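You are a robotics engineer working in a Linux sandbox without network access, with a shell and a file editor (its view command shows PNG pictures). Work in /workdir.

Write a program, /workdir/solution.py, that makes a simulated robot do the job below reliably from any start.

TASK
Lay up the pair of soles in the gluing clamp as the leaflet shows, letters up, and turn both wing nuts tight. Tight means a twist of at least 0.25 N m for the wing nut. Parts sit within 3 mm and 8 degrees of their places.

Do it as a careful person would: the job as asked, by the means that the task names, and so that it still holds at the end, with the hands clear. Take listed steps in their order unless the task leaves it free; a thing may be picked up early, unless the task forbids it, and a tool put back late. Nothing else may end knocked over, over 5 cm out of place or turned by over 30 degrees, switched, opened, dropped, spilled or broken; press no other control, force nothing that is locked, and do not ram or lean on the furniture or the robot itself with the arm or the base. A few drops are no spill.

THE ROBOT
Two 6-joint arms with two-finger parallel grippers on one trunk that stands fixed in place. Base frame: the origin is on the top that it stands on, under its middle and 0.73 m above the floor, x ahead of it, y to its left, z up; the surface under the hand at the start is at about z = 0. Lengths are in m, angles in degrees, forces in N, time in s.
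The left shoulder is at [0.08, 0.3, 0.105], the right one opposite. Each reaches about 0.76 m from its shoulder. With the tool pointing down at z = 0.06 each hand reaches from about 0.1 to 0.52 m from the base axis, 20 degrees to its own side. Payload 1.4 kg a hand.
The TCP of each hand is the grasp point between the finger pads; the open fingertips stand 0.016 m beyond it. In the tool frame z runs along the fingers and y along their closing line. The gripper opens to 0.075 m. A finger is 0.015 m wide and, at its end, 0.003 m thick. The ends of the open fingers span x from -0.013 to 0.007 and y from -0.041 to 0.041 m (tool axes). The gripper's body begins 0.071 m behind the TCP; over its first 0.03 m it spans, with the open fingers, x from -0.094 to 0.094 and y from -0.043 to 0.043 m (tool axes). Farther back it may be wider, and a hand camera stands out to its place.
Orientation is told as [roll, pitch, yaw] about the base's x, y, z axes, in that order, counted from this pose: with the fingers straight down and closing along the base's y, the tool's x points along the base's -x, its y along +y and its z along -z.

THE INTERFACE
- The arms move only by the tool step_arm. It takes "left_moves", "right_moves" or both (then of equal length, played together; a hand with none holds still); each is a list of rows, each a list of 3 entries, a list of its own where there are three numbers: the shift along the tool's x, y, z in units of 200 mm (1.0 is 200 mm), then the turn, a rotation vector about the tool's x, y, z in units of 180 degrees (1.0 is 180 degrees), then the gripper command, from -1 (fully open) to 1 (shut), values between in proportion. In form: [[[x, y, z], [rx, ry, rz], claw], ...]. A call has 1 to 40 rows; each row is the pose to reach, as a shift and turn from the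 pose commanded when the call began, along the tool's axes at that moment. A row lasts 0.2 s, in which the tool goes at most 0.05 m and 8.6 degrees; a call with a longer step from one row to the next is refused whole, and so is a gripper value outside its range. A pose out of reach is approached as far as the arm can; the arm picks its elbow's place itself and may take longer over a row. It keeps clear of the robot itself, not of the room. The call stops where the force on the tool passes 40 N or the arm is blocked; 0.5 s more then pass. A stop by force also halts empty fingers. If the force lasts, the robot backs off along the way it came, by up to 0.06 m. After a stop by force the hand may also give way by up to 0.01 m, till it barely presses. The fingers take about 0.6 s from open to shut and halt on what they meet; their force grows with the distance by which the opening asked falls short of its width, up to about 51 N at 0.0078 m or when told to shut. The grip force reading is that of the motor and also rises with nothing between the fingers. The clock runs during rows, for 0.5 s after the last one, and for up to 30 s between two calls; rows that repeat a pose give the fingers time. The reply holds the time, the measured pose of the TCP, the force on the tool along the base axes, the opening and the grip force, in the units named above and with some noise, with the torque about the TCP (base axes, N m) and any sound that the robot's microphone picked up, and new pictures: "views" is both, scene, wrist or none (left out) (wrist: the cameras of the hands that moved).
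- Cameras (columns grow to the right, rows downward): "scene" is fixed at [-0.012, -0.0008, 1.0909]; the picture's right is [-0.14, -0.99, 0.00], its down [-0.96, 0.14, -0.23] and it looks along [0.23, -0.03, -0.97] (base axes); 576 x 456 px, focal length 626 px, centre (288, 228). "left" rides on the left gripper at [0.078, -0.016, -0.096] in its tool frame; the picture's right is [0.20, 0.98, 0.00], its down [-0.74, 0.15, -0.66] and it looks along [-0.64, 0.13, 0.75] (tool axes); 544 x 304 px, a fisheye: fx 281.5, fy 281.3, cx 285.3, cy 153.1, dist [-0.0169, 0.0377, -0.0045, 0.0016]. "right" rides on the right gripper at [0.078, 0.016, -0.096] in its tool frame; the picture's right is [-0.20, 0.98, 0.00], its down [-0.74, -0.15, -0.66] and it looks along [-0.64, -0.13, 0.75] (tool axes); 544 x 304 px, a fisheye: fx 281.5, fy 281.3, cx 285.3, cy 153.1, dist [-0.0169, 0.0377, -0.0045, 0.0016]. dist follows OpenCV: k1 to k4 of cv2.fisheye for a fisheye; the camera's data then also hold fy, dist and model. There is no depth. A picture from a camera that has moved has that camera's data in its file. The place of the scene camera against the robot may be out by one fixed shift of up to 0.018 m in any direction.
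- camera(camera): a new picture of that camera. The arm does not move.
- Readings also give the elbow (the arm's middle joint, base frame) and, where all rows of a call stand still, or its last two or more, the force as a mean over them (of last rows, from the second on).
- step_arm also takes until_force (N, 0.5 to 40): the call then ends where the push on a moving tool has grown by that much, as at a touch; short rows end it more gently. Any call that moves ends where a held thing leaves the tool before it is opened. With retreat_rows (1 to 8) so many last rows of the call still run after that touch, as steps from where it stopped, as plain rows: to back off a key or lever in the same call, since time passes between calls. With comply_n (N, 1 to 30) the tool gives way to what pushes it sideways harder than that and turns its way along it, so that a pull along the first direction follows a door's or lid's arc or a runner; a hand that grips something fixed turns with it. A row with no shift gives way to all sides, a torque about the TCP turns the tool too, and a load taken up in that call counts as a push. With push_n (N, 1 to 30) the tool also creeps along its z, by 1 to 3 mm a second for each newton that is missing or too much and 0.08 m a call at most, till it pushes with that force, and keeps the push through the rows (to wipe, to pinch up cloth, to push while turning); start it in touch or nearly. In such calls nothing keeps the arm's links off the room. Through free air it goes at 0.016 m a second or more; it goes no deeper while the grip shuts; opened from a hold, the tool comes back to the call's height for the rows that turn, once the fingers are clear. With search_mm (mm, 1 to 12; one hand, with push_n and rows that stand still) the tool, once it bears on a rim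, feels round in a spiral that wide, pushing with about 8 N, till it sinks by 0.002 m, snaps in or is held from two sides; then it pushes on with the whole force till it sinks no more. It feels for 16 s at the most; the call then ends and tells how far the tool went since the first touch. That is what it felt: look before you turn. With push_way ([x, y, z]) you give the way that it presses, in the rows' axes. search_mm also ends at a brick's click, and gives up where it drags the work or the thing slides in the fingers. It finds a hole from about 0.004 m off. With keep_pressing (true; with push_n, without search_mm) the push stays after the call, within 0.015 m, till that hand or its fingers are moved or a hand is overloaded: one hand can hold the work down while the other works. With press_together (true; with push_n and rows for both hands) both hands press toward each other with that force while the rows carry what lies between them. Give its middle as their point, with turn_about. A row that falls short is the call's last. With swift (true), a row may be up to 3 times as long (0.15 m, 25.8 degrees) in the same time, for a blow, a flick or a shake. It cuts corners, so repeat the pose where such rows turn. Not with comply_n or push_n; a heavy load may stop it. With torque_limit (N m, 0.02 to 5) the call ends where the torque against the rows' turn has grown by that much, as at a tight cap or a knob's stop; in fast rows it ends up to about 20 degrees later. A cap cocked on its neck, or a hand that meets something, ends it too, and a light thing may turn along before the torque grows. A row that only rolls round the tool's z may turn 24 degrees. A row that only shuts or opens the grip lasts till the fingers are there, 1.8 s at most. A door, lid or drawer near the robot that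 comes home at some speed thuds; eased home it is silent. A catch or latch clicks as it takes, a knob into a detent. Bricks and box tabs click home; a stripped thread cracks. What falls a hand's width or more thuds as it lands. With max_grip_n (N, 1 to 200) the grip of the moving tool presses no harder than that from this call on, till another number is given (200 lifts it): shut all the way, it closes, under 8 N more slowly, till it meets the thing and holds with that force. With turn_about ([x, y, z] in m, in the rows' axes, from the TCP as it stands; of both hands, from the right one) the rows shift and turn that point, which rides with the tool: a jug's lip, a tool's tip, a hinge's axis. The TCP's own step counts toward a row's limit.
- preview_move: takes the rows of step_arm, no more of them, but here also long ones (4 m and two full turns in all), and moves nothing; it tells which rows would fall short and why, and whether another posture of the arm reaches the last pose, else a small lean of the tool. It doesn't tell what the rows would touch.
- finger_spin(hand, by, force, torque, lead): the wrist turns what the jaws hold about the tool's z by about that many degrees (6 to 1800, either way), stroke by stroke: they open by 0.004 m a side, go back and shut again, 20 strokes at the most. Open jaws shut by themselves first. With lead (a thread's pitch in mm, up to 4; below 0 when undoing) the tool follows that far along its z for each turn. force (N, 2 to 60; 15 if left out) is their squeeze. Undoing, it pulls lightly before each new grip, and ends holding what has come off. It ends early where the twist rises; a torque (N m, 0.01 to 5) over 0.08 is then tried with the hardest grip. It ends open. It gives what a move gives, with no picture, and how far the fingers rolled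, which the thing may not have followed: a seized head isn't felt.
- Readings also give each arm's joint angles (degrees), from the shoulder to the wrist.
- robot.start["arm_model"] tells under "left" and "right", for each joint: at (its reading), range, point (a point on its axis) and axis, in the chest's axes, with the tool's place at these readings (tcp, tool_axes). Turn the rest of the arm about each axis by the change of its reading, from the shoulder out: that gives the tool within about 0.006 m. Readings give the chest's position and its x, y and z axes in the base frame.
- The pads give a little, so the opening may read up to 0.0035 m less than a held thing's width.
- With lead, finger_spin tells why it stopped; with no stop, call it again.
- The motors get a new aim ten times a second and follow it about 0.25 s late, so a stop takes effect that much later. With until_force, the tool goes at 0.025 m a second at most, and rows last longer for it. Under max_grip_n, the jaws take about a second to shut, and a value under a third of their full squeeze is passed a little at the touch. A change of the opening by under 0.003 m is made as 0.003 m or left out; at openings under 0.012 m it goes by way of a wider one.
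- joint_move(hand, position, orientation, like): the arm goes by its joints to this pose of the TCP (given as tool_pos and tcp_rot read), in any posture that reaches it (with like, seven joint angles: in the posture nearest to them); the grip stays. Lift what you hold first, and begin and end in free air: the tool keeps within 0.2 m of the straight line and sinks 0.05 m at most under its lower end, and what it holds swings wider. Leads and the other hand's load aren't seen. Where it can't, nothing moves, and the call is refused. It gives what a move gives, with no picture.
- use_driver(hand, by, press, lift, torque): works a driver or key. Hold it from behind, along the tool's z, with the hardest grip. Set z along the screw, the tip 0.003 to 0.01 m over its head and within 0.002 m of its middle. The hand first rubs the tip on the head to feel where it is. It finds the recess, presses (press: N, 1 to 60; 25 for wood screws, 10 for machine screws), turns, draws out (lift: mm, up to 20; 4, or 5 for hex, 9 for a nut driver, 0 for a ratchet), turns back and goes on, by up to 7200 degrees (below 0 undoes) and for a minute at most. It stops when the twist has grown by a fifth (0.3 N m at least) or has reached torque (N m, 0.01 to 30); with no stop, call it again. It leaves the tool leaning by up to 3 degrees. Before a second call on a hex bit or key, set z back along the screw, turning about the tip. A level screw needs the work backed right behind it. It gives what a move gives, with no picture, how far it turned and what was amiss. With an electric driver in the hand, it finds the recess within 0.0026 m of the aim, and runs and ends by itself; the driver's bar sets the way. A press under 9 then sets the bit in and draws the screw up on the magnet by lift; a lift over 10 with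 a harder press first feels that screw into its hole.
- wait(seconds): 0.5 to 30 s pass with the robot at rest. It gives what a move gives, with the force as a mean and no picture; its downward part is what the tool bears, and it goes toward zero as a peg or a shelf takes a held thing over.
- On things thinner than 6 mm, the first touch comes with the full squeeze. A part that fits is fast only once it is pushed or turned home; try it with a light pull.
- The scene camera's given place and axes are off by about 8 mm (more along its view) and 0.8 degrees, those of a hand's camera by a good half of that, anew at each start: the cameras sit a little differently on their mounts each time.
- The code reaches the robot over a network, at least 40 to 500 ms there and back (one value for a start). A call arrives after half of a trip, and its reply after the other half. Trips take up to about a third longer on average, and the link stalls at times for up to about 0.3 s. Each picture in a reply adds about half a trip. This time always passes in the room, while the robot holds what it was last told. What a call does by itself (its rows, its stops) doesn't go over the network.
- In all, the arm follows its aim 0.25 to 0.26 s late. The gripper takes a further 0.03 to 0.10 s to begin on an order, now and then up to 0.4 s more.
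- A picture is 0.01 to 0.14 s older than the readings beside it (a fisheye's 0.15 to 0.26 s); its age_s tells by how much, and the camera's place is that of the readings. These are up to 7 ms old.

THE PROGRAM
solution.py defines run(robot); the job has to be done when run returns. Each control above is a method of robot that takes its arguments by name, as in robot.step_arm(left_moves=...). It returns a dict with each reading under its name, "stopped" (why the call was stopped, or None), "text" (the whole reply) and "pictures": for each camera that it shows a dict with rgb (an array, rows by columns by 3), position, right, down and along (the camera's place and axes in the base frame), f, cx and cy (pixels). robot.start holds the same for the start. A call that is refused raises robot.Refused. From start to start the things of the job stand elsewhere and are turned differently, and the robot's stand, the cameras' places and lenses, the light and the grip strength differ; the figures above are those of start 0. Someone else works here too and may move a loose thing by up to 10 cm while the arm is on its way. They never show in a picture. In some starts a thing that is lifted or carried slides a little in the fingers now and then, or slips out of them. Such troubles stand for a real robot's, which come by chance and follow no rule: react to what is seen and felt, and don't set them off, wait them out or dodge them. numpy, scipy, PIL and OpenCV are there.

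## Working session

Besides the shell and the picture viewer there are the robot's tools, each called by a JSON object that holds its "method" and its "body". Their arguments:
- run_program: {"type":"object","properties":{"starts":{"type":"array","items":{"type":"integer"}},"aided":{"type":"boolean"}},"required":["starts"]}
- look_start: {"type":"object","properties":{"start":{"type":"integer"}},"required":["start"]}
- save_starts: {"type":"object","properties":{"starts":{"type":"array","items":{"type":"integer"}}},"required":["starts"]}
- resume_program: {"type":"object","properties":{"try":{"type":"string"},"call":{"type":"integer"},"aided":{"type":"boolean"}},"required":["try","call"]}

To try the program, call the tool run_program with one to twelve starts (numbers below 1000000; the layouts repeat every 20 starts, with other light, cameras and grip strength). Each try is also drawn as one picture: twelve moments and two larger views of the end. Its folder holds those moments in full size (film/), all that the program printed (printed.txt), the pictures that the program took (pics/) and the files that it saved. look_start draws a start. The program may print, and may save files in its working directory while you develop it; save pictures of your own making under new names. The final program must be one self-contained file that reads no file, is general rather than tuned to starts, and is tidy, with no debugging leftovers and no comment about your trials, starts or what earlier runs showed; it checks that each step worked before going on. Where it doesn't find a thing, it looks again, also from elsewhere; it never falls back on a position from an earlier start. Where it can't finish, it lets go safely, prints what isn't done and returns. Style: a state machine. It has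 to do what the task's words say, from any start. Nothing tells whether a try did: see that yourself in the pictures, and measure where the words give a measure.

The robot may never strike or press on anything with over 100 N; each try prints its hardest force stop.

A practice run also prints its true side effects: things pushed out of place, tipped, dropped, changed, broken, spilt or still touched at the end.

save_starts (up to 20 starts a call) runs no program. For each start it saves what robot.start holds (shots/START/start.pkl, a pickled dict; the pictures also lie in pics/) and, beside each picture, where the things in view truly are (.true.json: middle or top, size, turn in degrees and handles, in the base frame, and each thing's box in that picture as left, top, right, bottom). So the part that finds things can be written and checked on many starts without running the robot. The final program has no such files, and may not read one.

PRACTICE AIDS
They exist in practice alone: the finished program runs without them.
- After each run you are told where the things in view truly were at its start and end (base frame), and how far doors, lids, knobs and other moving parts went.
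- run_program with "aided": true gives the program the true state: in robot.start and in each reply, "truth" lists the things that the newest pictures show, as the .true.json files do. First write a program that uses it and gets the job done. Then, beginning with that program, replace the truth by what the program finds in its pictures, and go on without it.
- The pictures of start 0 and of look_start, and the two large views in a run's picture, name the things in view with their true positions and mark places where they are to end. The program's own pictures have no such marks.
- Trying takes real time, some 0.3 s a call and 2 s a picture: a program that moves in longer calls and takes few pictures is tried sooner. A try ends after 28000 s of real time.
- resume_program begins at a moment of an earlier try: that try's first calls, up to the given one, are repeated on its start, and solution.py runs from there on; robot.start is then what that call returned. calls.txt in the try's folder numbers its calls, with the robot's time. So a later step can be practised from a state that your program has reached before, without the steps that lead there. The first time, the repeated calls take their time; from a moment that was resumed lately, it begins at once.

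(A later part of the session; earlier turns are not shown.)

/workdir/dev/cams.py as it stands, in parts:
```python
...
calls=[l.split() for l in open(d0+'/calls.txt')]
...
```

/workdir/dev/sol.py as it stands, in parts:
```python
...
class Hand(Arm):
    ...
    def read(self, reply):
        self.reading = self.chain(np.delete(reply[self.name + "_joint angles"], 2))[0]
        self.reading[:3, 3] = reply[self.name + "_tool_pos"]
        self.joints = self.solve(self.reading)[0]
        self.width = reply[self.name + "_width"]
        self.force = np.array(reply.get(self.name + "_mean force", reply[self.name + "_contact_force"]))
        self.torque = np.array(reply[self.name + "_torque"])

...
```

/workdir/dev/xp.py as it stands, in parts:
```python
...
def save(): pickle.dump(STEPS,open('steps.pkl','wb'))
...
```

{"method": "run_program", "body": {"starts": [623,624,625,626,627,629,630,631,633,634,636,639]}}

```text
start 623: the program ran to its end; ended at 1254 s after 626 calls; force stops 0; side effects: none; picture: runs/050_start623/film.png
truly, at the start (base frame, m): steel clamp bed middle [0.243, -0.066, 0.049], turned -90.0 degrees; black left outsole middle [0.241, 0.108, 0.021], turned -3.0 degrees; white left midsole middle [0.241, -0.242, 0.022], turned 2.0 degrees; pink left footbed middle [0.241, 0.206, 0.021], turned -2.0 degrees; left wooden pressure pad middle [0.416, 0.287, 0.019], turned 143.0 degrees; black right outsole middle [0.241, -0.435, 0.021], turned 3.0 degrees; white right midsole middle [0.241, 0.307, 0.022], turned -2.0 degrees; pink right footbed middle [0.241, -0.337, 0.021], turned 2.0 degrees; right wooden pressure pad middle [0.414, -0.393, 0.019], turned -45.0 degrees; red clamp bar middle [0.43, 0.039, 0.015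], turned -90.0 degrees; white nylon washer middle [0.381, -0.031, 0.014], turned -90.0 degrees; red clamp bar middle [0.43, -0.171, 0.015], turned -90.0 degrees; white nylon washer middle [0.381, -0.101, 0.014], turned -90.0 degrees; wing nut middle [0.352, 0.145, 0.019], turned 70.0 degrees; wing nut middle [0.365, -0.156, 0.019], turned 113.0 degrees; clamp leaflet middle [0.56, -0.08, 0.133], turned -90.0 degrees
truly, at the end (base frame, m): steel clamp bed middle [0.243, -0.067, 0.049], turned -90.0 degrees; black left outsole middle [0.243, -0.015, 0.022], turned 1.0 degrees; white left midsole middle [0.243, -0.014, 0.031], turned 0.0 degrees; pink left footbed middle [0.244, -0.016, 0.04], turned 0.0 degrees; left wooden pressure pad middle [0.245, -0.015, 0.052], turned -1.0 degrees; black right outsole middle [0.241, -0.119, 0.022], turned -1.0 degrees; white right midsole middle [0.242, -0.118, 0.031], turned -1.0 degrees; pink right footbed middle [0.243, -0.117, 0.039], turned -1.0 degrees; right wooden pressure pad middle [0.243, -0.118, 0.052], turned -1.0 degrees; red clamp bar middle [0.201, -0.066, 0.062], turned -91.0 degrees; white nylon washer middle [0.201, -0.066, 0.071], turned 28.0 degrees; red clamp bar middle [0.285, -0.067, 0.062], turned -91.0 degrees; white nylon washer middle [0.284, -0.067, 0.071], turned 60.0 degrees; wing nut middle [0.201, -0.067, 0.087], turned -10.0 degrees; wing nut middle [0.285, -0.067, 0.087], turned 129.0 degrees; teal work board middle [0.293, -0.066, 0.009], turned -90.0 degrees
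The soles are laid up and both wing nuts are tight

start 624: the program ran to its end; ended at 1321 s after 628 calls; force stops 0; side effects: none; picture: runs/050_start624/film.png
truly, at the start (base frame, m): steel clamp bed middle [0.293, -0.116, 0.049], turned -90.0 degrees; black left outsole middle [0.291, 0.058, 0.021], turned -3.0 degrees; white left midsole middle [0.291, -0.292, 0.022], turned 2.0 degrees; pink left footbed middle [0.291, 0.156, 0.021], turned -2.0 degrees; left wooden pressure pad middle [0.452, 0.212, 0.019], turned 90.0 degrees; black right outsole middle [0.291, -0.485, 0.021], turned 3.0 degrees; white right midsole middle [0.291, 0.257, 0.022], turned -2.0 degrees; pink right footbed middle [0.291, -0.387, 0.021], turned 2.0 degrees; right wooden pressure pad middle [0.48, -0.447, 0.019], turned 136.0 degrees; red clamp bar middle [0.48, -0.011, 0.015], turned -90.0 degrees; white nylon washer middle [0.416, -0.294, 0.014], turned -126.0 degrees; red clamp bar middle [0.48, -0.221, 0.015], turned -90.0 degrees; white nylon washer middle [0.419, -0.1, 0.014], turned 26.0 degrees; wing nut middle [0.431, 0.004, 0.022], turned -90.0 degrees; wing nut middle [0.431, -0.236, 0.022], turned -90.0 degrees; teal work board middle [0.343, -0.116, 0.009], turned -90.0 degrees
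truly, at the end (base frame, m): steel clamp bed middle [0.293, -0.117, 0.049], turned -90.0 degrees; black left outsole middle [0.292, -0.066, 0.022], turned -1.0 degrees; white left midsole middle [0.292, -0.065, 0.03], turned -1.0 degrees; pink left footbed middle [0.293, -0.065, 0.039], turned 0.0 degrees; left wooden pressure pad middle [0.294, -0.065, 0.052], turned -1.0 degrees; black right outsole middle [0.291, -0.169, 0.022], turned -1.0 degrees; white right midsole middle [0.292, -0.168, 0.03], turned -1.0 degrees; pink right footbed middle [0.293, -0.169, 0.039], turned -1.0 degrees; right wooden pressure pad middle [0.293, -0.169, 0.052], turned 0.0 degrees; red clamp bar middle [0.251, -0.116, 0.062], turned -90.0 degrees; white nylon washer middle [0.25, -0.117, 0.071], turned -77.0 degrees; red clamp bar middle [0.335, -0.117, 0.062], turned 90.0 degrees; white nylon washer middle [0.334, -0.116, 0.071], turned -5.0 degrees; wing nut middle [0.335, -0.117, 0.087], turned -76.0 degrees; wing nut middle [0.251, -0.116, 0.087], turned 10.0 degrees; teal work board middle [0.343, -0.116, 0.009], turned -90.0 degrees
The soles are laid up and both wing nuts are tight

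start 625: the program ran to its end; ended at 1504 s after 651 calls; force stops 0; side effects: none; picture: runs/050_start625/film.png
truly, at the start (base frame, m): steel clamp bed middle [0.293, -0.116, 0.049], turned -90.0 degrees; black left outsole middle [0.291, 0.058, 0.021], turned -3.0 degrees; white left midsole middle [0.291, -0.292, 0.022], turned 2.0 degrees; pink left footbed middle [0.291, 0.156, 0.021], turned -2.0 degrees; left wooden pressure pad middle [0.475, 0.233, 0.019], turned 27.0 degrees; black right outsole middle [0.291, -0.485, 0.021], turned 3.0 degrees; white right midsole middle [0.291, 0.257, 0.022], turned -2.0 degrees; pink right footbed middle [0.291, -0.387, 0.021], turned 2.0 degrees; right wooden pressure pad middle [0.487, -0.453, 0.019], turned -167.0 degrees; red clamp bar middle [0.48, -0.011, 0.015], turned -90.0 degrees; white nylon washer middle [0.415, -0.327, 0.014], turned -47.0 degrees; red clamp bar middle [0.48, -0.221, 0.015], turned -90.0 degrees; white nylon washer middle [0.419, 0.099, 0.014], turned -97.0 degrees; wing nut middle [0.431, 0.004, 0.022], turned -90.0 degrees; wing nut middle [0.412, -0.276, 0.019], turned 147.0 degrees; teal work board middle [0.343, -0.116, 0.009], turned -90.0 degrees
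truly, at the end (base frame, m): steel clamp bed middle [0.293, -0.117, 0.049], turned -90.0 degrees; black left outsole middle [0.293, -0.065, 0.022], turned 1.0 degrees; white left midsole middle [0.293, -0.064, 0.03], turned 1.0 degrees; pink left footbed middle [0.295, -0.066, 0.039], turned 0.0 degrees; left wooden pressure pad middle [0.294, -0.065, 0.052], turned 0.0 degrees; black right outsole middle [0.291, -0.168, 0.022], turned -1.0 degrees; white right midsole middle [0.292, -0.168, 0.03], turned -1.0 degrees; pink right footbed middle [0.293, -0.167, 0.039], turned 0.0 degrees; right wooden pressure pad middle [0.293, -0.167, 0.052], turned 0.0 degrees; red clamp bar middle [0.335, -0.117, 0.062], turned -90.0 degrees; white nylon washer middle [0.335, -0.117, 0.071], turned 142.0 degrees; red clamp bar middle [0.251, -0.116, 0.062], turned 89.0 degrees; white nylon washer middle [0.251, -0.115, 0.071], turned -152.0 degrees; wing nut middle [0.335, -0.117, 0.087], turned -63.0 degrees; wing nut middle [0.251, -0.116, 0.087], turned -173.0 degrees; teal work board middle [0.343, -0.116, 0.009], turned -90.0 degrees
The soles are laid up and both wing nuts are tight

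start 626: the program ran to its end; ended at 1333 s after 663 calls; force stops 0; side effects: none; picture: runs/050_start626/film.png
truly, at the start (base frame, m): steel clamp bed middle [0.243, -0.066, 0.049], turned -90.0 degrees; black left outsole middle [0.241, 0.108, 0.021], turned -3.0 degrees; white left midsole middle [0.241, -0.242, 0.022], turned 2.0 degrees; pink left footbed middle [0.241, 0.206, 0.021], turned -2.0 degrees; left wooden pressure pad middle [0.415, 0.291, 0.019], turned -110.0 degrees; black right outsole middle [0.241, -0.435, 0.021], turned 3.0 degrees; white right midsole middle [0.241, 0.307, 0.022], turned -2.0 degrees; pink right footbed middle [0.241, -0.337, 0.021], turned 2.0 degrees; right wooden pressure pad middle [0.389, -0.426, 0.019], turned -90.0 degrees; red clamp bar middle [0.43, 0.039, 0.015], turned -90.0 degrees; white nylon washer middle [0.374, 0.124, 0.014], turned -145.0 degrees; red clamp bar middle [0.43, -0.171, 0.015], turned -90.0 degrees; white nylon washer middle [0.366, -0.282, 0.014], turned 88.0 degrees; wing nut middle [0.381, 0.054, 0.022], turned -90.0 degrees; wing nut middle [0.374, -0.231, 0.019], turned 88.0 degrees; clamp leaflet middle [0.56, -0.08, 0.133], turned -90.0 degrees
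truly, at the end (base frame, m): steel clamp bed middle [0.243, -0.067, 0.049], turned -90.0 degrees; black left outsole middle [0.243, -0.015, 0.022], turned 0.0 degrees; white left midsole middle [0.243, -0.015, 0.031], turned 0.0 degrees; pink left footbed middle [0.243, -0.015, 0.039], turned 1.0 degrees; left wooden pressure pad middle [0.245, -0.014, 0.052], turned -1.0 degrees; black right outsole middle [0.242, -0.117, 0.022], turned 0.0 degrees; white right midsole middle [0.242, -0.118, 0.03], turned 0.0 degrees; pink right footbed middle [0.244, -0.118, 0.039], turned -1.0 degrees; right wooden pressure pad middle [0.243, -0.119, 0.052], turned -1.0 degrees; red clamp bar middle [0.202, -0.066, 0.062], turned -90.0 degrees; white nylon washer middle [0.285, -0.066, 0.071], turned -15.0 degrees; red clamp bar middle [0.285, -0.067, 0.062], turned -91.0 degrees; white nylon washer middle [0.201, -0.066, 0.071], turned -83.0 degrees; wing nut middle [0.285, -0.067, 0.087], turned 120.0 degrees; wing nut middle [0.201, -0.066, 0.087], turned 153.0 degrees; teal work board middle [0.293, -0.066, 0.009], turned -90.0 degrees
The soles are laid up and both wing nuts are tight

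start 627: the program ran to its end; ended at 1270 s after 637 calls; force stops 0; side effects: none; picture: runs/050_start627/film.png
truly, at the start (base frame, m): steel clamp bed middle [0.293, -0.116, 0.049], turned -90.0 degrees; black left outsole middle [0.291, 0.058, 0.021], turned -3.0 degrees; white left midsole middle [0.291, -0.292, 0.022], turned 2.0 degrees; pink left footbed middle [0.291, 0.156, 0.021], turned -2.0 degrees; left wooden pressure pad middle [0.469, 0.253, 0.019], turned 112.0 degrees; black right outsole middle [0.291, -0.485, 0.021], turned 3.0 degrees; white right midsole middle [0.291, 0.257, 0.022], turned -2.0 degrees; pink right footbed middle [0.291, -0.387, 0.021], turned 2.0 degrees; right wooden pressure pad middle [0.47, -0.487, 0.019], turned 105.0 degrees; red clamp bar middle [0.48, -0.011, 0.015], turned -90.0 degrees; white nylon washer middle [0.422, -0.038, 0.014], turned -74.0 degrees; red clamp bar middle [0.48, -0.221, 0.015], turned -90.0 degrees; white nylon washer middle [0.431, -0.151, 0.014], turned -90.0 degrees; wing nut middle [0.418, 0.053, 0.019], turned -74.0 degrees; wing nut middle [0.431, -0.236, 0.022], turned -90.0 degrees; teal work board middle [0.343, -0.116, 0.009], turned -90.0 degrees
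truly, at the end (base frame, m): steel clamp bed middle [0.293, -0.117, 0.049], turned -90.0 degrees; black left outsole middle [0.292, -0.065, 0.022], turned 0.0 degrees; white left midsole middle [0.292, -0.065, 0.031], turned 0.0 degrees; pink left footbed middle [0.293, -0.065, 0.039], turned 1.0 degrees; left wooden pressure pad middle [0.293, -0.065, 0.052], turned 0.0 degrees; black right outsole middle [0.292, -0.168, 0.022], turned -1.0 degrees; white right midsole middle [0.293, -0.168, 0.03], turned -1.0 degrees; pink right footbed middle [0.293, -0.167, 0.039], turned -1.0 degrees; right wooden pressure pad middle [0.293, -0.169, 0.052], turned 0.0 degrees; red clamp bar middle [0.25, -0.116, 0.062], turned -90.0 degrees; white nylon washer middle [0.25, -0.116, 0.071], turned -93.0 degrees; red clamp bar middle [0.334, -0.117, 0.062], turned 90.0 degrees; white nylon washer middle [0.334, -0.116, 0.071], turned -80.0 degrees; wing nut middle [0.251, -0.116, 0.087], turned 11.0 degrees; wing nut middle [0.335, -0.117, 0.087], turned -52.0 degrees; teal work board middle [0.343, -0.116, 0.009], turned -90.0 degrees
The left pad did not go down into its place
The soles are laid up and both wing nuts are tight

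start 629: the program ran to its end; ended at 1277 s after 670 calls; force stops 0; side effects: none; picture: runs/050_start629/film.png
truly, at the start (base frame, m): steel clamp bed middle [0.254, -0.082, 0.049], turned 2.0 degrees; black left outsole middle [0.291, 0.058, 0.021], turned -3.0 degrees; white left midsole middle [0.291, -0.292, 0.022], turned 2.0 degrees; pink left footbed middle [0.291, 0.156, 0.021], turned -2.0 degrees; left wooden pressure pad middle [0.476, 0.233, 0.019], turned 164.0 degrees; black right outsole middle [0.291, -0.485, 0.021], turned 3.0 degrees; white right midsole middle [0.291, 0.257, 0.022], turned -2.0 degrees; pink right footbed middle [0.291, -0.387, 0.021], turned 2.0 degrees; right wooden pressure pad middle [0.492, -0.479, 0.019], turned 179.0 degrees; red clamp bar middle [0.48, -0.011, 0.015], turned -90.0 degrees; white nylon washer middle [0.431, -0.081, 0.014], turned -90.0 degrees; red clamp bar middle [0.48, -0.221, 0.015], turned -90.0 degrees; white nylon washer middle [0.431, -0.151, 0.014], turned -90.0 degrees; wing nut middle [0.431, 0.004, 0.022], turned -90.0 degrees; wing nut middle [0.431, -0.236, 0.022], turned -90.0 degrees; teal work board middle [0.343, -0.116, 0.009], turned -90.0 degrees
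truly, at the end (base frame, m): steel clamp bed middle [0.254, -0.082, 0.049], turned 2.0 degrees; black left outsole middle [0.202, -0.085, 0.022], turned 92.0 degrees; white left midsole middle [0.203, -0.085, 0.03], turned 92.0 degrees; pink left footbed middle [0.202, -0.085, 0.039], turned 92.0 degrees; left wooden pressure pad middle [0.202, -0.084, 0.052], turned 92.0 degrees; black right outsole middle [0.306, -0.082, 0.022], turned 91.0 degrees; white right midsole middle [0.306, -0.081, 0.03], turned 92.0 degrees; pink right footbed middle [0.305, -0.081, 0.039], turned 91.0 degrees; right wooden pressure pad middle [0.306, -0.081, 0.052], turned 92.0 degrees; red clamp bar middle [0.253, -0.041, 0.062], turned -178.0 degrees; white nylon washer middle [0.252, -0.04, 0.071], turned 99.0 degrees; red clamp bar middle [0.255, -0.124, 0.062], turned 2.0 degrees; white nylon washer middle [0.256, -0.125, 0.071], turned 120.0 degrees; wing nut middle [0.253, -0.04, 0.087], turned -127.0 degrees; wing nut middle [0.255, -0.124, 0.087], turned 169.0 degrees; teal work board middle [0.343, -0.116, 0.009], turned -90.0 degrees
The left footbed did not go down into its place
The left footbed did not go down into its place
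The soles are laid up and both wing nuts are tight

start 630: the program ran to its end; ended at 1175 s after 628 calls; force stops 0; side effects: none; picture: runs/050_start630/film.png
truly, at the start (base frame, m): steel clamp bed middle [0.293, -0.116, 0.049], turned -90.0 degrees; black left outsole middle [0.291, 0.058, 0.021], turned -3.0 degrees; white left midsole middle [0.291, -0.292, 0.022], turned 2.0 degrees; pink left footbed middle [0.291, 0.156, 0.021], turned -2.0 degrees; left wooden pressure pad middle [0.475, 0.246, 0.019], turned 33.0 degrees; black right outsole middle [0.291, -0.485, 0.021], turned 3.0 degrees; white right midsole middle [0.291, 0.257, 0.022], turned -2.0 degrees; pink right footbed middle [0.291, -0.387, 0.021], turned 2.0 degrees; right wooden pressure pad middle [0.452, -0.444, 0.019], turned -90.0 degrees; red clamp bar middle [0.48, -0.011, 0.015], turned -90.0 degrees; white nylon washer middle [0.431, -0.081, 0.014], turned -90.0 degrees; red clamp bar middle [0.48, -0.221, 0.015], turned -90.0 degrees; white nylon washer middle [0.431, -0.151, 0.014], turned -90.0 degrees; wing nut middle [0.399, 0.067, 0.019], turned -107.0 degrees; wing nut middle [0.413, -0.261, 0.019], turned -166.0 degrees; teal work board middle [0.343, -0.116, 0.009], turned -90.0 degrees
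truly, at the end (base frame, m): steel clamp bed middle [0.293, -0.117, 0.049], turned -90.0 degrees; black left outsole middle [0.292, -0.065, 0.022], turned 0.0 degrees; white left midsole middle [0.293, -0.067, 0.031], turned 0.0 degrees; pink left footbed middle [0.292, -0.064, 0.039], turned 1.0 degrees; left wooden pressure pad middle [0.293, -0.065, 0.052], turned 0.0 degrees; black right outsole middle [0.292, -0.169, 0.022], turned -1.0 degrees; white right midsole middle [0.293, -0.168, 0.03], turned -1.0 degrees; pink right footbed middle [0.292, -0.169, 0.039], turned -1.0 degrees; right wooden pressure pad middle [0.294, -0.169, 0.052], turned 0.0 degrees; red clamp bar middle [0.251, -0.116, 0.062], turned -89.0 degrees; white nylon washer middle [0.251, -0.116, 0.071], turned -98.0 degrees; red clamp bar middle [0.335, -0.117, 0.062], turned 90.0 degrees; white nylon washer middle [0.334, -0.117, 0.071], turned -101.0 degrees; wing nut middle [0.251, -0.117, 0.087], turned 7.0 degrees; wing nut middle [0.335, -0.117, 0.087], turned 125.0 degrees; teal work board middle [0.343, -0.116, 0.009], turned -90.0 degrees
The soles are laid up and both wing nuts are tight

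start 631: the program ran to its end; ended at 1170 s after 615 calls; force stops 0; side effects: none; picture: runs/050_start631/film.png
truly, at the start (base frame, m): steel clamp bed middle [0.293, -0.116, 0.049], turned -90.0 degrees; black left outsole middle [0.291, 0.058, 0.021], turned -3.0 degrees; white left midsole middle [0.291, -0.292, 0.022], turned 2.0 degrees; pink left footbed middle [0.291, 0.156, 0.021], turned -2.0 degrees; left wooden pressure pad middle [0.485, 0.249, 0.019], turned -49.0 degrees; black right outsole middle [0.291, -0.485, 0.021], turned 3.0 degrees; white right midsole middle [0.291, 0.257, 0.022], turned -2.0 degrees; pink right footbed middle [0.291, -0.387, 0.021], turned 2.0 degrees; right wooden pressure pad middle [0.464, -0.424, 0.019], turned -35.0 degrees; red clamp bar middle [0.48, -0.011, 0.015], turned -90.0 degrees; white nylon washer middle [0.395, 0.077, 0.014], turned 74.0 degrees; red clamp bar middle [0.48, -0.221, 0.015], turned -90.0 degrees; white nylon washer middle [0.396, -0.295, 0.014], turned -10.0 degrees; wing nut middle [0.431, 0.004, 0.022], turned -90.0 degrees; wing nut middle [0.415, -0.199, 0.019], turned 47.0 degrees; teal work board middle [0.343, -0.116, 0.009], turned -90.0 degrees
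truly, at the end (base frame, m): steel clamp bed middle [0.293, -0.117, 0.049], turned -90.0 degrees; black left outsole middle [0.292, -0.065, 0.022], turned 0.0 degrees; white left midsole middle [0.293, -0.065, 0.031], turned -1.0 degrees; pink left footbed middle [0.293, -0.066, 0.04], turned 0.0 degrees; left wooden pressure pad middle [0.293, -0.064, 0.052], turned -1.0 degrees; black right outsole middle [0.291, -0.168, 0.022], turned 0.0 degrees; white right midsole middle [0.292, -0.168, 0.031], turned 0.0 degrees; pink right footbed middle [0.292, -0.167, 0.039], turned 0.0 degrees; right wooden pressure pad middle [0.292, -0.167, 0.052], turned 0.0 degrees; red clamp bar middle [0.251, -0.116, 0.062], turned -91.0 degrees; red clamp bar middle [0.334, -0.117, 0.062], turned -91.0 degrees; white nylon washer middle [0.334, -0.117, 0.071], turned 9.0 degrees; wing nut middle [0.251, -0.116, 0.087], turned -19.0 degrees; wing nut middle [0.335, -0.117, 0.087], turned -62.0 degrees; teal work board middle [0.343, -0.116, 0.009], turned -90.0 degrees
The soles are laid up and both wing nuts are tight

start 633: the program ran to its end; ended at 1296 s after 680 calls; force stops 0; side effects: none; picture: runs/050_start633/film.png
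truly, at the start (base frame, m): steel clamp bed middle [0.293, -0.066, 0.049], turned -90.0 degrees; black left outsole middle [0.291, 0.108, 0.021], turned -3.0 degrees; white left midsole middle [0.291, -0.242, 0.022], turned 2.0 degrees; pink left footbed middle [0.291, 0.206, 0.021], turned -2.0 degrees; left wooden pressure pad middle [0.465, 0.301, 0.019], turned 52.0 degrees; black right outsole middle [0.291, -0.435, 0.021], turned 3.0 degrees; white right midsole middle [0.291, 0.307, 0.022], turned -2.0 degrees; pink right footbed middle [0.291, -0.337, 0.021], turned 2.0 degrees; right wooden pressure pad middle [0.477, -0.344, 0.019], turned 177.0 degrees; red clamp bar middle [0.48, 0.039, 0.015], turned -90.0 degrees; white nylon washer middle [0.406, -0.081, 0.014], turned -162.0 degrees; red clamp bar middle [0.48, -0.171, 0.015], turned -90.0 degrees; white nylon washer middle [0.419, -0.236, 0.014], turned 16.0 degrees; wing nut middle [0.431, 0.054, 0.022], turned -90.0 degrees; wing nut middle [0.431, -0.186, 0.022], turned -90.0 degrees; teal work board middle [0.343, -0.066, 0.009], turned -90.0 degrees
truly, at the end (base frame, m): steel clamp bed middle [0.293, -0.067, 0.049], turned -90.0 degrees; black left outsole middle [0.293, -0.016, 0.021], turned 0.0 degrees; white left midsole middle [0.292, -0.015, 0.03], turned 0.0 degrees; pink left footbed middle [0.293, -0.014, 0.039], turned 0.0 degrees; left wooden pressure pad middle [0.294, -0.014, 0.052], turned -1.0 degrees; black right outsole middle [0.292, -0.117, 0.021], turned 0.0 degrees; white right midsole middle [0.292, -0.117, 0.03], turned -1.0 degrees; pink right footbed middle [0.292, -0.117, 0.039], turned -1.0 degrees; right wooden pressure pad middle [0.293, -0.118, 0.052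], turned -1.0 degrees; red clamp bar middle [0.335, -0.067, 0.062], turned -91.0 degrees; white nylon washer middle [0.335, -0.066, 0.071], turned 177.0 degrees; red clamp bar middle [0.251, -0.066, 0.062], turned 89.0 degrees; white nylon washer middle [0.25, -0.065, 0.071], turned -158.0 degrees; wing nut middle [0.335, -0.067, 0.087], turned 107.0 degrees; wing nut middle [0.251, -0.066, 0.087], turned 142.0 degrees; teal work board middle [0.343, -0.066, 0.009], turned -90.0 degrees
The left footbed did not go down into its place
The left footbed did not go down into its place
The soles are laid up and both wing nuts are tight

start 634: the program ran to its end; ended at 1126 s after 576 calls; force stops 0; side effects: none; picture: runs/050_start634/film.png
truly, at the start (base frame, m): steel clamp bed middle [0.293, -0.016, 0.049], turned -90.0 degrees; black left outsole middle [0.291, 0.158, 0.021], turned -3.0 degrees; white left midsole middle [0.291, -0.192, 0.022], turned 2.0 degrees; pink left footbed middle [0.291, 0.256, 0.021], turned -2.0 degrees; left wooden pressure pad middle [0.452, 0.312, 0.019], turned 90.0 degrees; black right outsole middle [0.291, -0.385, 0.021], turned 3.0 degrees; white right midsole middle [0.291, 0.357, 0.022], turned -2.0 degrees; pink right footbed middle [0.291, -0.287, 0.021], turned 2.0 degrees; right wooden pressure pad middle [0.438, -0.318, 0.019], turned -86.0 degrees; red clamp bar middle [0.48, 0.089, 0.015], turned -90.0 degrees; white nylon washer middle [0.431, 0.019, 0.014], turned -90.0 degrees; red clamp bar middle [0.48, -0.121, 0.015], turned -90.0 degrees; white nylon washer middle [0.414, 0.089, 0.014], turned -111.0 degrees; wing nut middle [0.414, 0.192, 0.019], turned 95.0 degrees; wing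 nut middle [0.431, -0.136, 0.022], turned -90.0 degrees; teal work board middle [0.343, -0.016, 0.009], turned -90.0 degrees
truly, at the end (base frame, m): steel clamp bed middle [0.293, -0.016, 0.049], turned -90.0 degrees; black left outsole middle [0.293, 0.035, 0.022], turned 1.0 degrees; white left midsole middle [0.292, 0.035, 0.03], turned 0.0 degrees; pink left footbed middle [0.293, 0.035, 0.039], turned 0.0 degrees; left wooden pressure pad middle [0.294, 0.036, 0.052], turned -1.0 degrees; black right outsole middle [0.291, -0.068, 0.022], turned -1.0 degrees; white right midsole middle [0.291, -0.068, 0.03], turned 0.0 degrees; pink right footbed middle [0.292, -0.067, 0.039], turned -1.0 degrees; right wooden pressure pad middle [0.292, -0.068, 0.052], turned -1.0 degrees; red clamp bar middle [0.251, -0.015, 0.062], turned 89.0 degrees; white nylon washer middle [0.335, -0.016, 0.071], turned 90.0 degrees; red clamp bar middle [0.335, -0.017, 0.062], turned -91.0 degrees; white nylon washer middle [0.25, -0.015, 0.071], turned -139.0 degrees; wing nut middle [0.251, -0.016, 0.087], turned -106.0 degrees; wing nut middle [0.335, -0.017, 0.087], turned 165.0 degrees
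The soles are laid up and both wing nuts are tight

start 636: the program ran to its end; ended at 1493 s after 691 calls; force stops 0; side effects: none; picture: runs/050_start636/film.png
truly, at the start (base frame, m): steel clamp bed middle [0.293, -0.116, 0.049], turned -90.0 degrees; black left outsole middle [0.291, 0.058, 0.021], turned -3.0 degrees; white left midsole middle [0.291, -0.292, 0.022], turned 2.0 degrees; pink left footbed middle [0.291, 0.156, 0.021], turned -2.0 degrees; left wooden pressure pad middle [0.452, 0.212, 0.019], turned 90.0 degrees; black right outsole middle [0.291, -0.485, 0.021], turned 3.0 degrees; white right midsole middle [0.291, 0.257, 0.022], turned -2.0 degrees; pink right footbed middle [0.291, -0.387, 0.021], turned 2.0 degrees; right wooden pressure pad middle [0.452, -0.444, 0.019], turned -90.0 degrees; red clamp bar middle [0.48, -0.011, 0.015], turned -90.0 degrees; white nylon washer middle [0.405, -0.174, 0.014], turned -90.0 degrees; red clamp bar middle [0.48, -0.221, 0.015], turned -90.0 degrees; white nylon washer middle [0.402, 0.092, 0.014], turned -40.0 degrees; wing nut middle [0.414, -0.053, 0.019], turned 47.0 degrees; wing nut middle [0.428, -0.233, 0.019], turned 89.0 degrees; teal work board middle [0.343, -0.116, 0.009], turned -90.0 degrees
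truly, at the end (base frame, m): steel clamp bed middle [0.293, -0.116, 0.049], turned -90.0 degrees; black left outsole middle [0.292, -0.064, 0.022], turned 1.0 degrees; white left midsole middle [0.292, -0.064, 0.031], turned 0.0 degrees; pink left footbed middle [0.294, -0.065, 0.04], turned 1.0 degrees; left wooden pressure pad middle [0.293, -0.064, 0.052], turned 0.0 degrees; black right outsole middle [0.292, -0.168, 0.022], turned -1.0 degrees; white right midsole middle [0.293, -0.168, 0.031], turned -1.0 degrees; pink right footbed middle [0.293, -0.167, 0.04], turned 0.0 degrees; right wooden pressure pad middle [0.294, -0.168, 0.052], turned 0.0 degrees; red clamp bar middle [0.252, -0.116, 0.063], turned -89.0 degrees; white nylon washer middle [0.334, -0.116, 0.072], turned -160.0 degrees; red clamp bar middle [0.335, -0.115, 0.063], turned 90.0 degrees; white nylon washer middle [0.25, -0.115, 0.072], turned -104.0 degrees; wing nut middle [0.507, -0.322, 0.018], turned 91.0 degrees; wing nut middle [0.429, -0.235, 0.018], turned 89.0 degrees; teal work board middle [0.343, -0.116, 0.009], turned -90.0 degrees
The left pad slipped out of the fingers
The nut was not found; looking again
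The nut was not found; looking again
No way found to carry the nut
The nut was not found; looking again
No way found to carry the nut
The nut was not found; looking again
Not done: toe nut, heel nut

start 639: the program ran to its end; ended at 1392 s after 629 calls; force stops 0; side effects: none; picture: runs/050_start639/film.png
truly, at the start (base frame, m): steel clamp bed middle [0.209, -0.102, 0.049], turned -96.0 degrees; black left outsole middle [0.291, 0.058, 0.021], turned -3.0 degrees; white left midsole middle [0.291, -0.292, 0.022], turned 2.0 degrees; pink left footbed middle [0.291, 0.156, 0.021], turned -2.0 degrees; left wooden pressure pad middle [0.469, 0.259, 0.019], turned 153.0 degrees; black right outsole middle [0.291, -0.485, 0.021], turned 3.0 degrees; white right midsole middle [0.291, 0.257, 0.022], turned -2.0 degrees; pink right footbed middle [0.291, -0.387, 0.021], turned 2.0 degrees; right wooden pressure pad middle [0.452, -0.444, 0.019], turned -90.0 degrees; red clamp bar middle [0.48, -0.011, 0.015], turned -90.0 degrees; white nylon washer middle [0.403, -0.097, 0.014], turned 31.0 degrees; red clamp bar middle [0.48, -0.221, 0.015], turned -90.0 degrees; white nylon washer middle [0.431, -0.151, 0.014], turned -90.0 degrees; wing nut middle [0.424, 0.064, 0.019], turned -50.0 degrees; wing nut middle [0.417, -0.202, 0.019], turned 76.0 degrees; teal work board middle [0.343, -0.116, 0.009], turned -90.0 degrees
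truly, at the end (base frame, m): steel clamp bed middle [0.21, -0.102, 0.049], turned -96.0 degrees; black left outsole middle [0.215, -0.05, 0.022], turned -6.0 degrees; white left midsole middle [0.215, -0.052, 0.031], turned -6.0 degrees; pink left footbed middle [0.216, -0.051, 0.04], turned -5.0 degrees; left wooden pressure pad middle [0.215, -0.051, 0.052], turned -6.0 degrees; black right outsole middle [0.203, -0.154, 0.022], turned -6.0 degrees; white right midsole middle [0.204, -0.153, 0.031], turned -7.0 degrees; pink right footbed middle [0.204, -0.153, 0.039], turned -6.0 degrees; right wooden pressure pad middle [0.205, -0.154, 0.052], turned -5.0 degrees; red clamp bar middle [0.252, -0.107, 0.062], turned -95.0 degrees; white nylon washer middle [0.252, -0.106, 0.071], turned -149.0 degrees; red clamp bar middle [0.169, -0.097, 0.062], turned -95.0 degrees; white nylon washer middle [0.169, -0.097, 0.071], turned 64.0 degrees; wing nut middle [0.168, -0.098, 0.087], turned -4.0 degrees; wing nut middle [0.251, -0.107, 0.087], turned -41.0 degrees; teal work board middle [0.343, -0.116, 0.009], turned -90.0 degrees
The soles are laid up and both wing nuts are tight
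```

```bash
cd /workdir; cat dev/cams.py; python3 - <<'E'
import re
L=open('/workdir/runs/050_start636/calls.txt').read().splitlines()
print(len(L),L[0]); 
import glob
P=sorted(glob.glob('/workdir/runs/050_start636/pics/*.png'));print(len(P),[p.split('/')[-1][:-4] for p in P[-175:]])
E
```

```text
import json,glob,numpy as np,sys
d0='/workdir/runs/'+sys.argv[1]
calls=[l.split() for l in open(d0+'/calls.txt')]
cams=[c for c in calls if c[3]=='camera']
fs=sorted(glob.glob(d0+'/pics/*.json'));fs=[f for f in fs if not f.split('/')[-1].startswith('000')]
for c,f in zip(cams,fs):
    d=json.load(open(f));p=np.array(d['position']);a=np.array(d['along']);t=p+a*(0.01-p[2])/a[2]
    if int(sys.argv[2])<=int(c[0])<=int(sys.argv[3]): print(c[0],c[1],f.split('/')[-1][:5],*np.round(p*1e3).astype(int),end=' | ')
691 1 1.7 s step_arm
238 ['232_right', '241_right', '244_right', '248_left', '250_left', '260_left', '262_left', '264_left', '266_left', '272_left', '274_left', '276_left', '284_left', '287_left', '291_right', '293_right', '298_right', '300_right', '302_right', '311_right', '314_right', '316_right', '318_right', '324_right', '327_right', '329_right', '359_right', '363_right', '365_right', '367_right', '372_right', '375_right', '377_right', '389_right', '394_right', '396_right', '398_right', '403_right', '405_right', '407_right', '419_right', '422_right', '425_left', '427_left', '432_left', '434_left', '436_left', '448_left', '451_left', '454_right', '456_right', '458_right', '465_right', '476_right', '479_right', '482_right', '484_right', '486_right', '489_left', '491_left', '493_left', '495_left', '498_left', '500_left', '502_left', '504_left', '507_right', '510_right', '512_right', '514_right', '516_right', '518_right', '520_right', '522_right', '526_left', '528_left', '530_left',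 '532_left', '534_left', '536_left', '538_left', '540_left', '543_right', '545_right', '547_right', '550_right', '552_right', '554_right', '556_right', '558_right', '560_right', '564_right', '566_right', '568_right', '570_right', '573_left', '575_left', '577_left', '579_left', '582_left', '584_left', '586_left', '588_left', '591_right', '593_right', '595_right', '597_right', '599_right', '601_right', '603_right', '605_right', '609_left', '611_left', '613_left', '615_left', '617_left', '619_left', '621_left', '623_left', '626_right', '628_right', '630_right', '632_right', '634_right', '636_right', '639_right', '641_right', '644_left', '646_left', '648_left', '650_left', '652_left', '654_left', '657_left', '659_left', '662_right', '664_right', '666_right', '668_right', '670_right', '672_right', '674_right', '676_right', '680_left', '682_left', '684_left', '686_left', '688_left', '690_left', '692_left', '694_left', '697_right', '699_right', '701_right', '703_right', '705_right', '707_right', '709_right', '711_right', '715_left', '717_left', '719_left', '721_left', '723_left', '725_left', '727_left', '729_left', '732_right', '734_right', '736_right', '738_right', '740_right', '742_right', '744_right', '746_right']
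```

View /workdir/runs/050_start636/film.png

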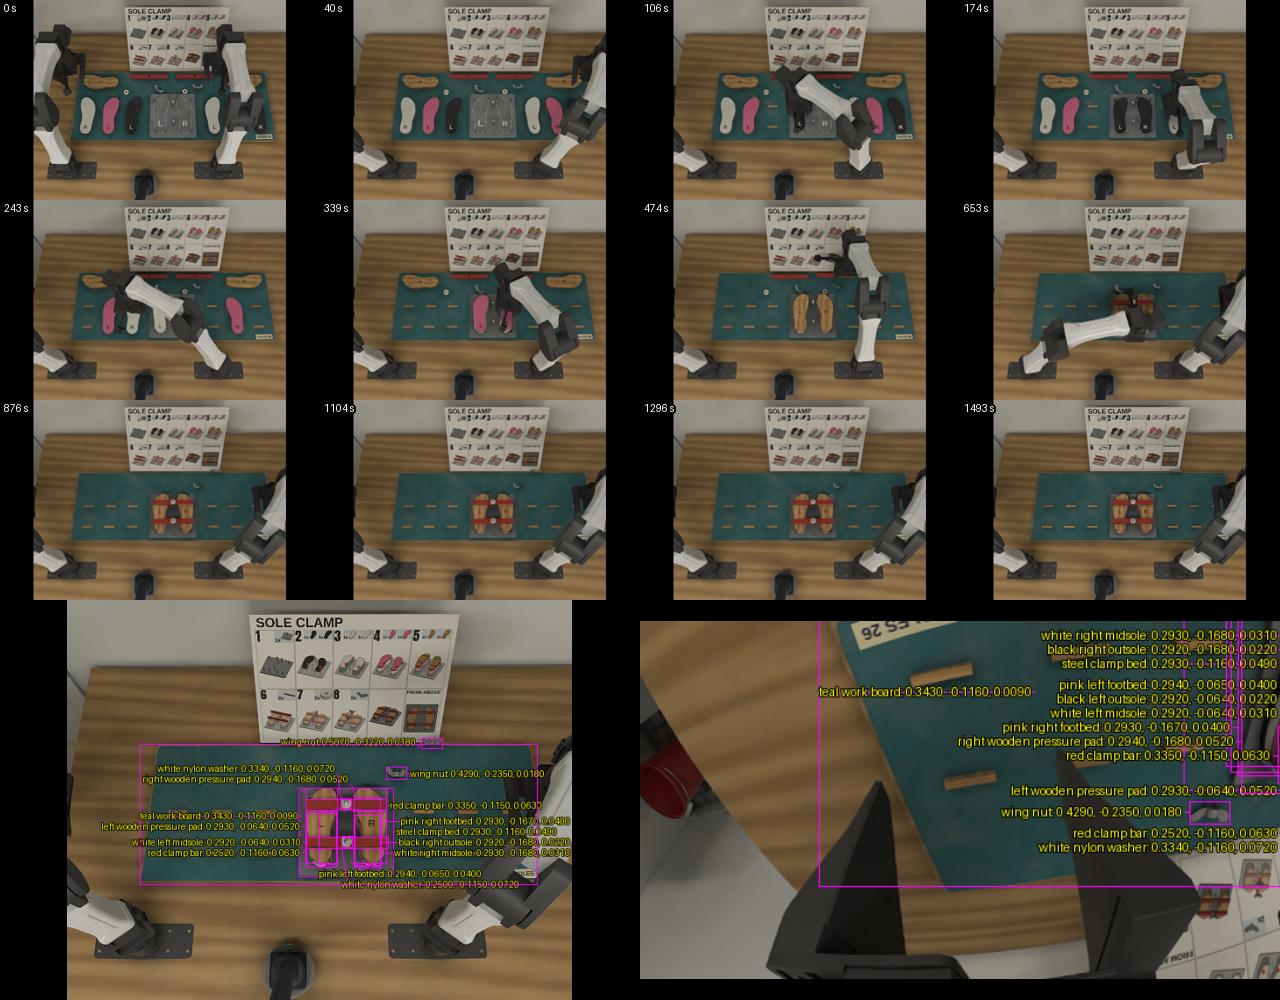

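```bash
cd /workdir && python3 dev/cams.py 050_start636 410 480; echo; sed -n 412,462p runs/050_start636/calls.txt | awk '{printf "%s %s %s | ",$1,$2,substr($4,1,4)}'; python3 - <<'E'
from PIL import Image,ImageDraw
import numpy as np
names=['454_right','456_right','458_right','465_right','476_right','479_right','482_right','484_right','486_right']
W=Image.new('RGB',(544*3,304*3))
for i,n in enumerate(names):
    im=Image.fromarray(np.clip(np.array(Image.open('/workdir/runs/050_start636/pics/%s.png'%n).convert('RGB'))*1.5,0,255).astype('uint8'))
    ImageDraw.Draw(im).text((4,4),n,fill='yellow');W.paste(im,((i%3)*544,(i//3)*304))
W.save('/tmp/v.png')
E
```

```text
410 682.2 454_r 338 -101 184 | 412 685.3 456_r 322 -115 162 | 414 687.3 458_r 322 -121 120 | 420 697.9 465_r 384 -404 76 | 431 714.8 476_r 467 -403 179 | 434 723.1 479_r 381 -301 217 | 436 726.7 482_r 398 -413 219 | 438 738.9 484_r 301 -295 226 | 440 742.5 486_r 445 -211 224 | 442 776.5 489_l 289 270 237 | 444 779.9 491_l 303 417 230 | 446 783.3 493_l 125 458 232 | 448 786.8 495_l 126 290 244 | 451 794.4 498_l 141 191 239 | 453 798.6 500_l 261 155 239 | 455 801.5 502_l 271 39 233 | 457 805.6 504_l 280 117 220 | 460 814.0 507_r 289 -299 238 | 462 817.2 510_r 293 -428 233 | 464 820.3 512_r 155 -415 249 | 466 823.6 514_r 147 -336 243 | 468 827.8 516_r 132 -106 240 | 470 831.7 518_r 219 -169 242 | 472 834.5 520_r 265 -54 238 | 474 841.0 522_r 291 -99 219 | 477 879.6 526_l 313 342 236 | 479 883.1 528_l 266 468 230 | 
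412 685.3 came | 413 687.1 step | 414 687.3 came | 415 689.0 step | 416 690.2 step | 417 691.5 step | 418 693.1 step | 419 697.7 step | 420 697.9 came | 421 699.6 step | 422 700.6 step | 423 701.7 step | 424 702.8 step | 425 703.8 step | 426 704.9 step | 427 707.7 step | 428 708.8 step | 429 711.1 step | 430 714.7 step | 431 714.8 came | 432 719.0 step | 433 723.0 step | 434 723.1 came | 435 726.5 step | 436 726.7 came | 437 738.8 step | 438 738.9 came | 439 742.4 step | 440 742.5 came | 441 776.2 step | 442 776.5 came | 443 779.8 step | 444 779.9 came | 445 783.2 step | 446 783.3 came | 447 786.7 step | 448 786.8 came | 449 791.3 step | 450 794.3 step | 451 794.4 came | 452 798.5 step | 453 798.6 came | 454 801.4 step | 455 801.5 came | 456 805.4 step | 457 805.6 came | 458 810.9 step | 459 813.9 step | 460 814.0 came | 461 817.1 step | 462 817.2 came | 
```

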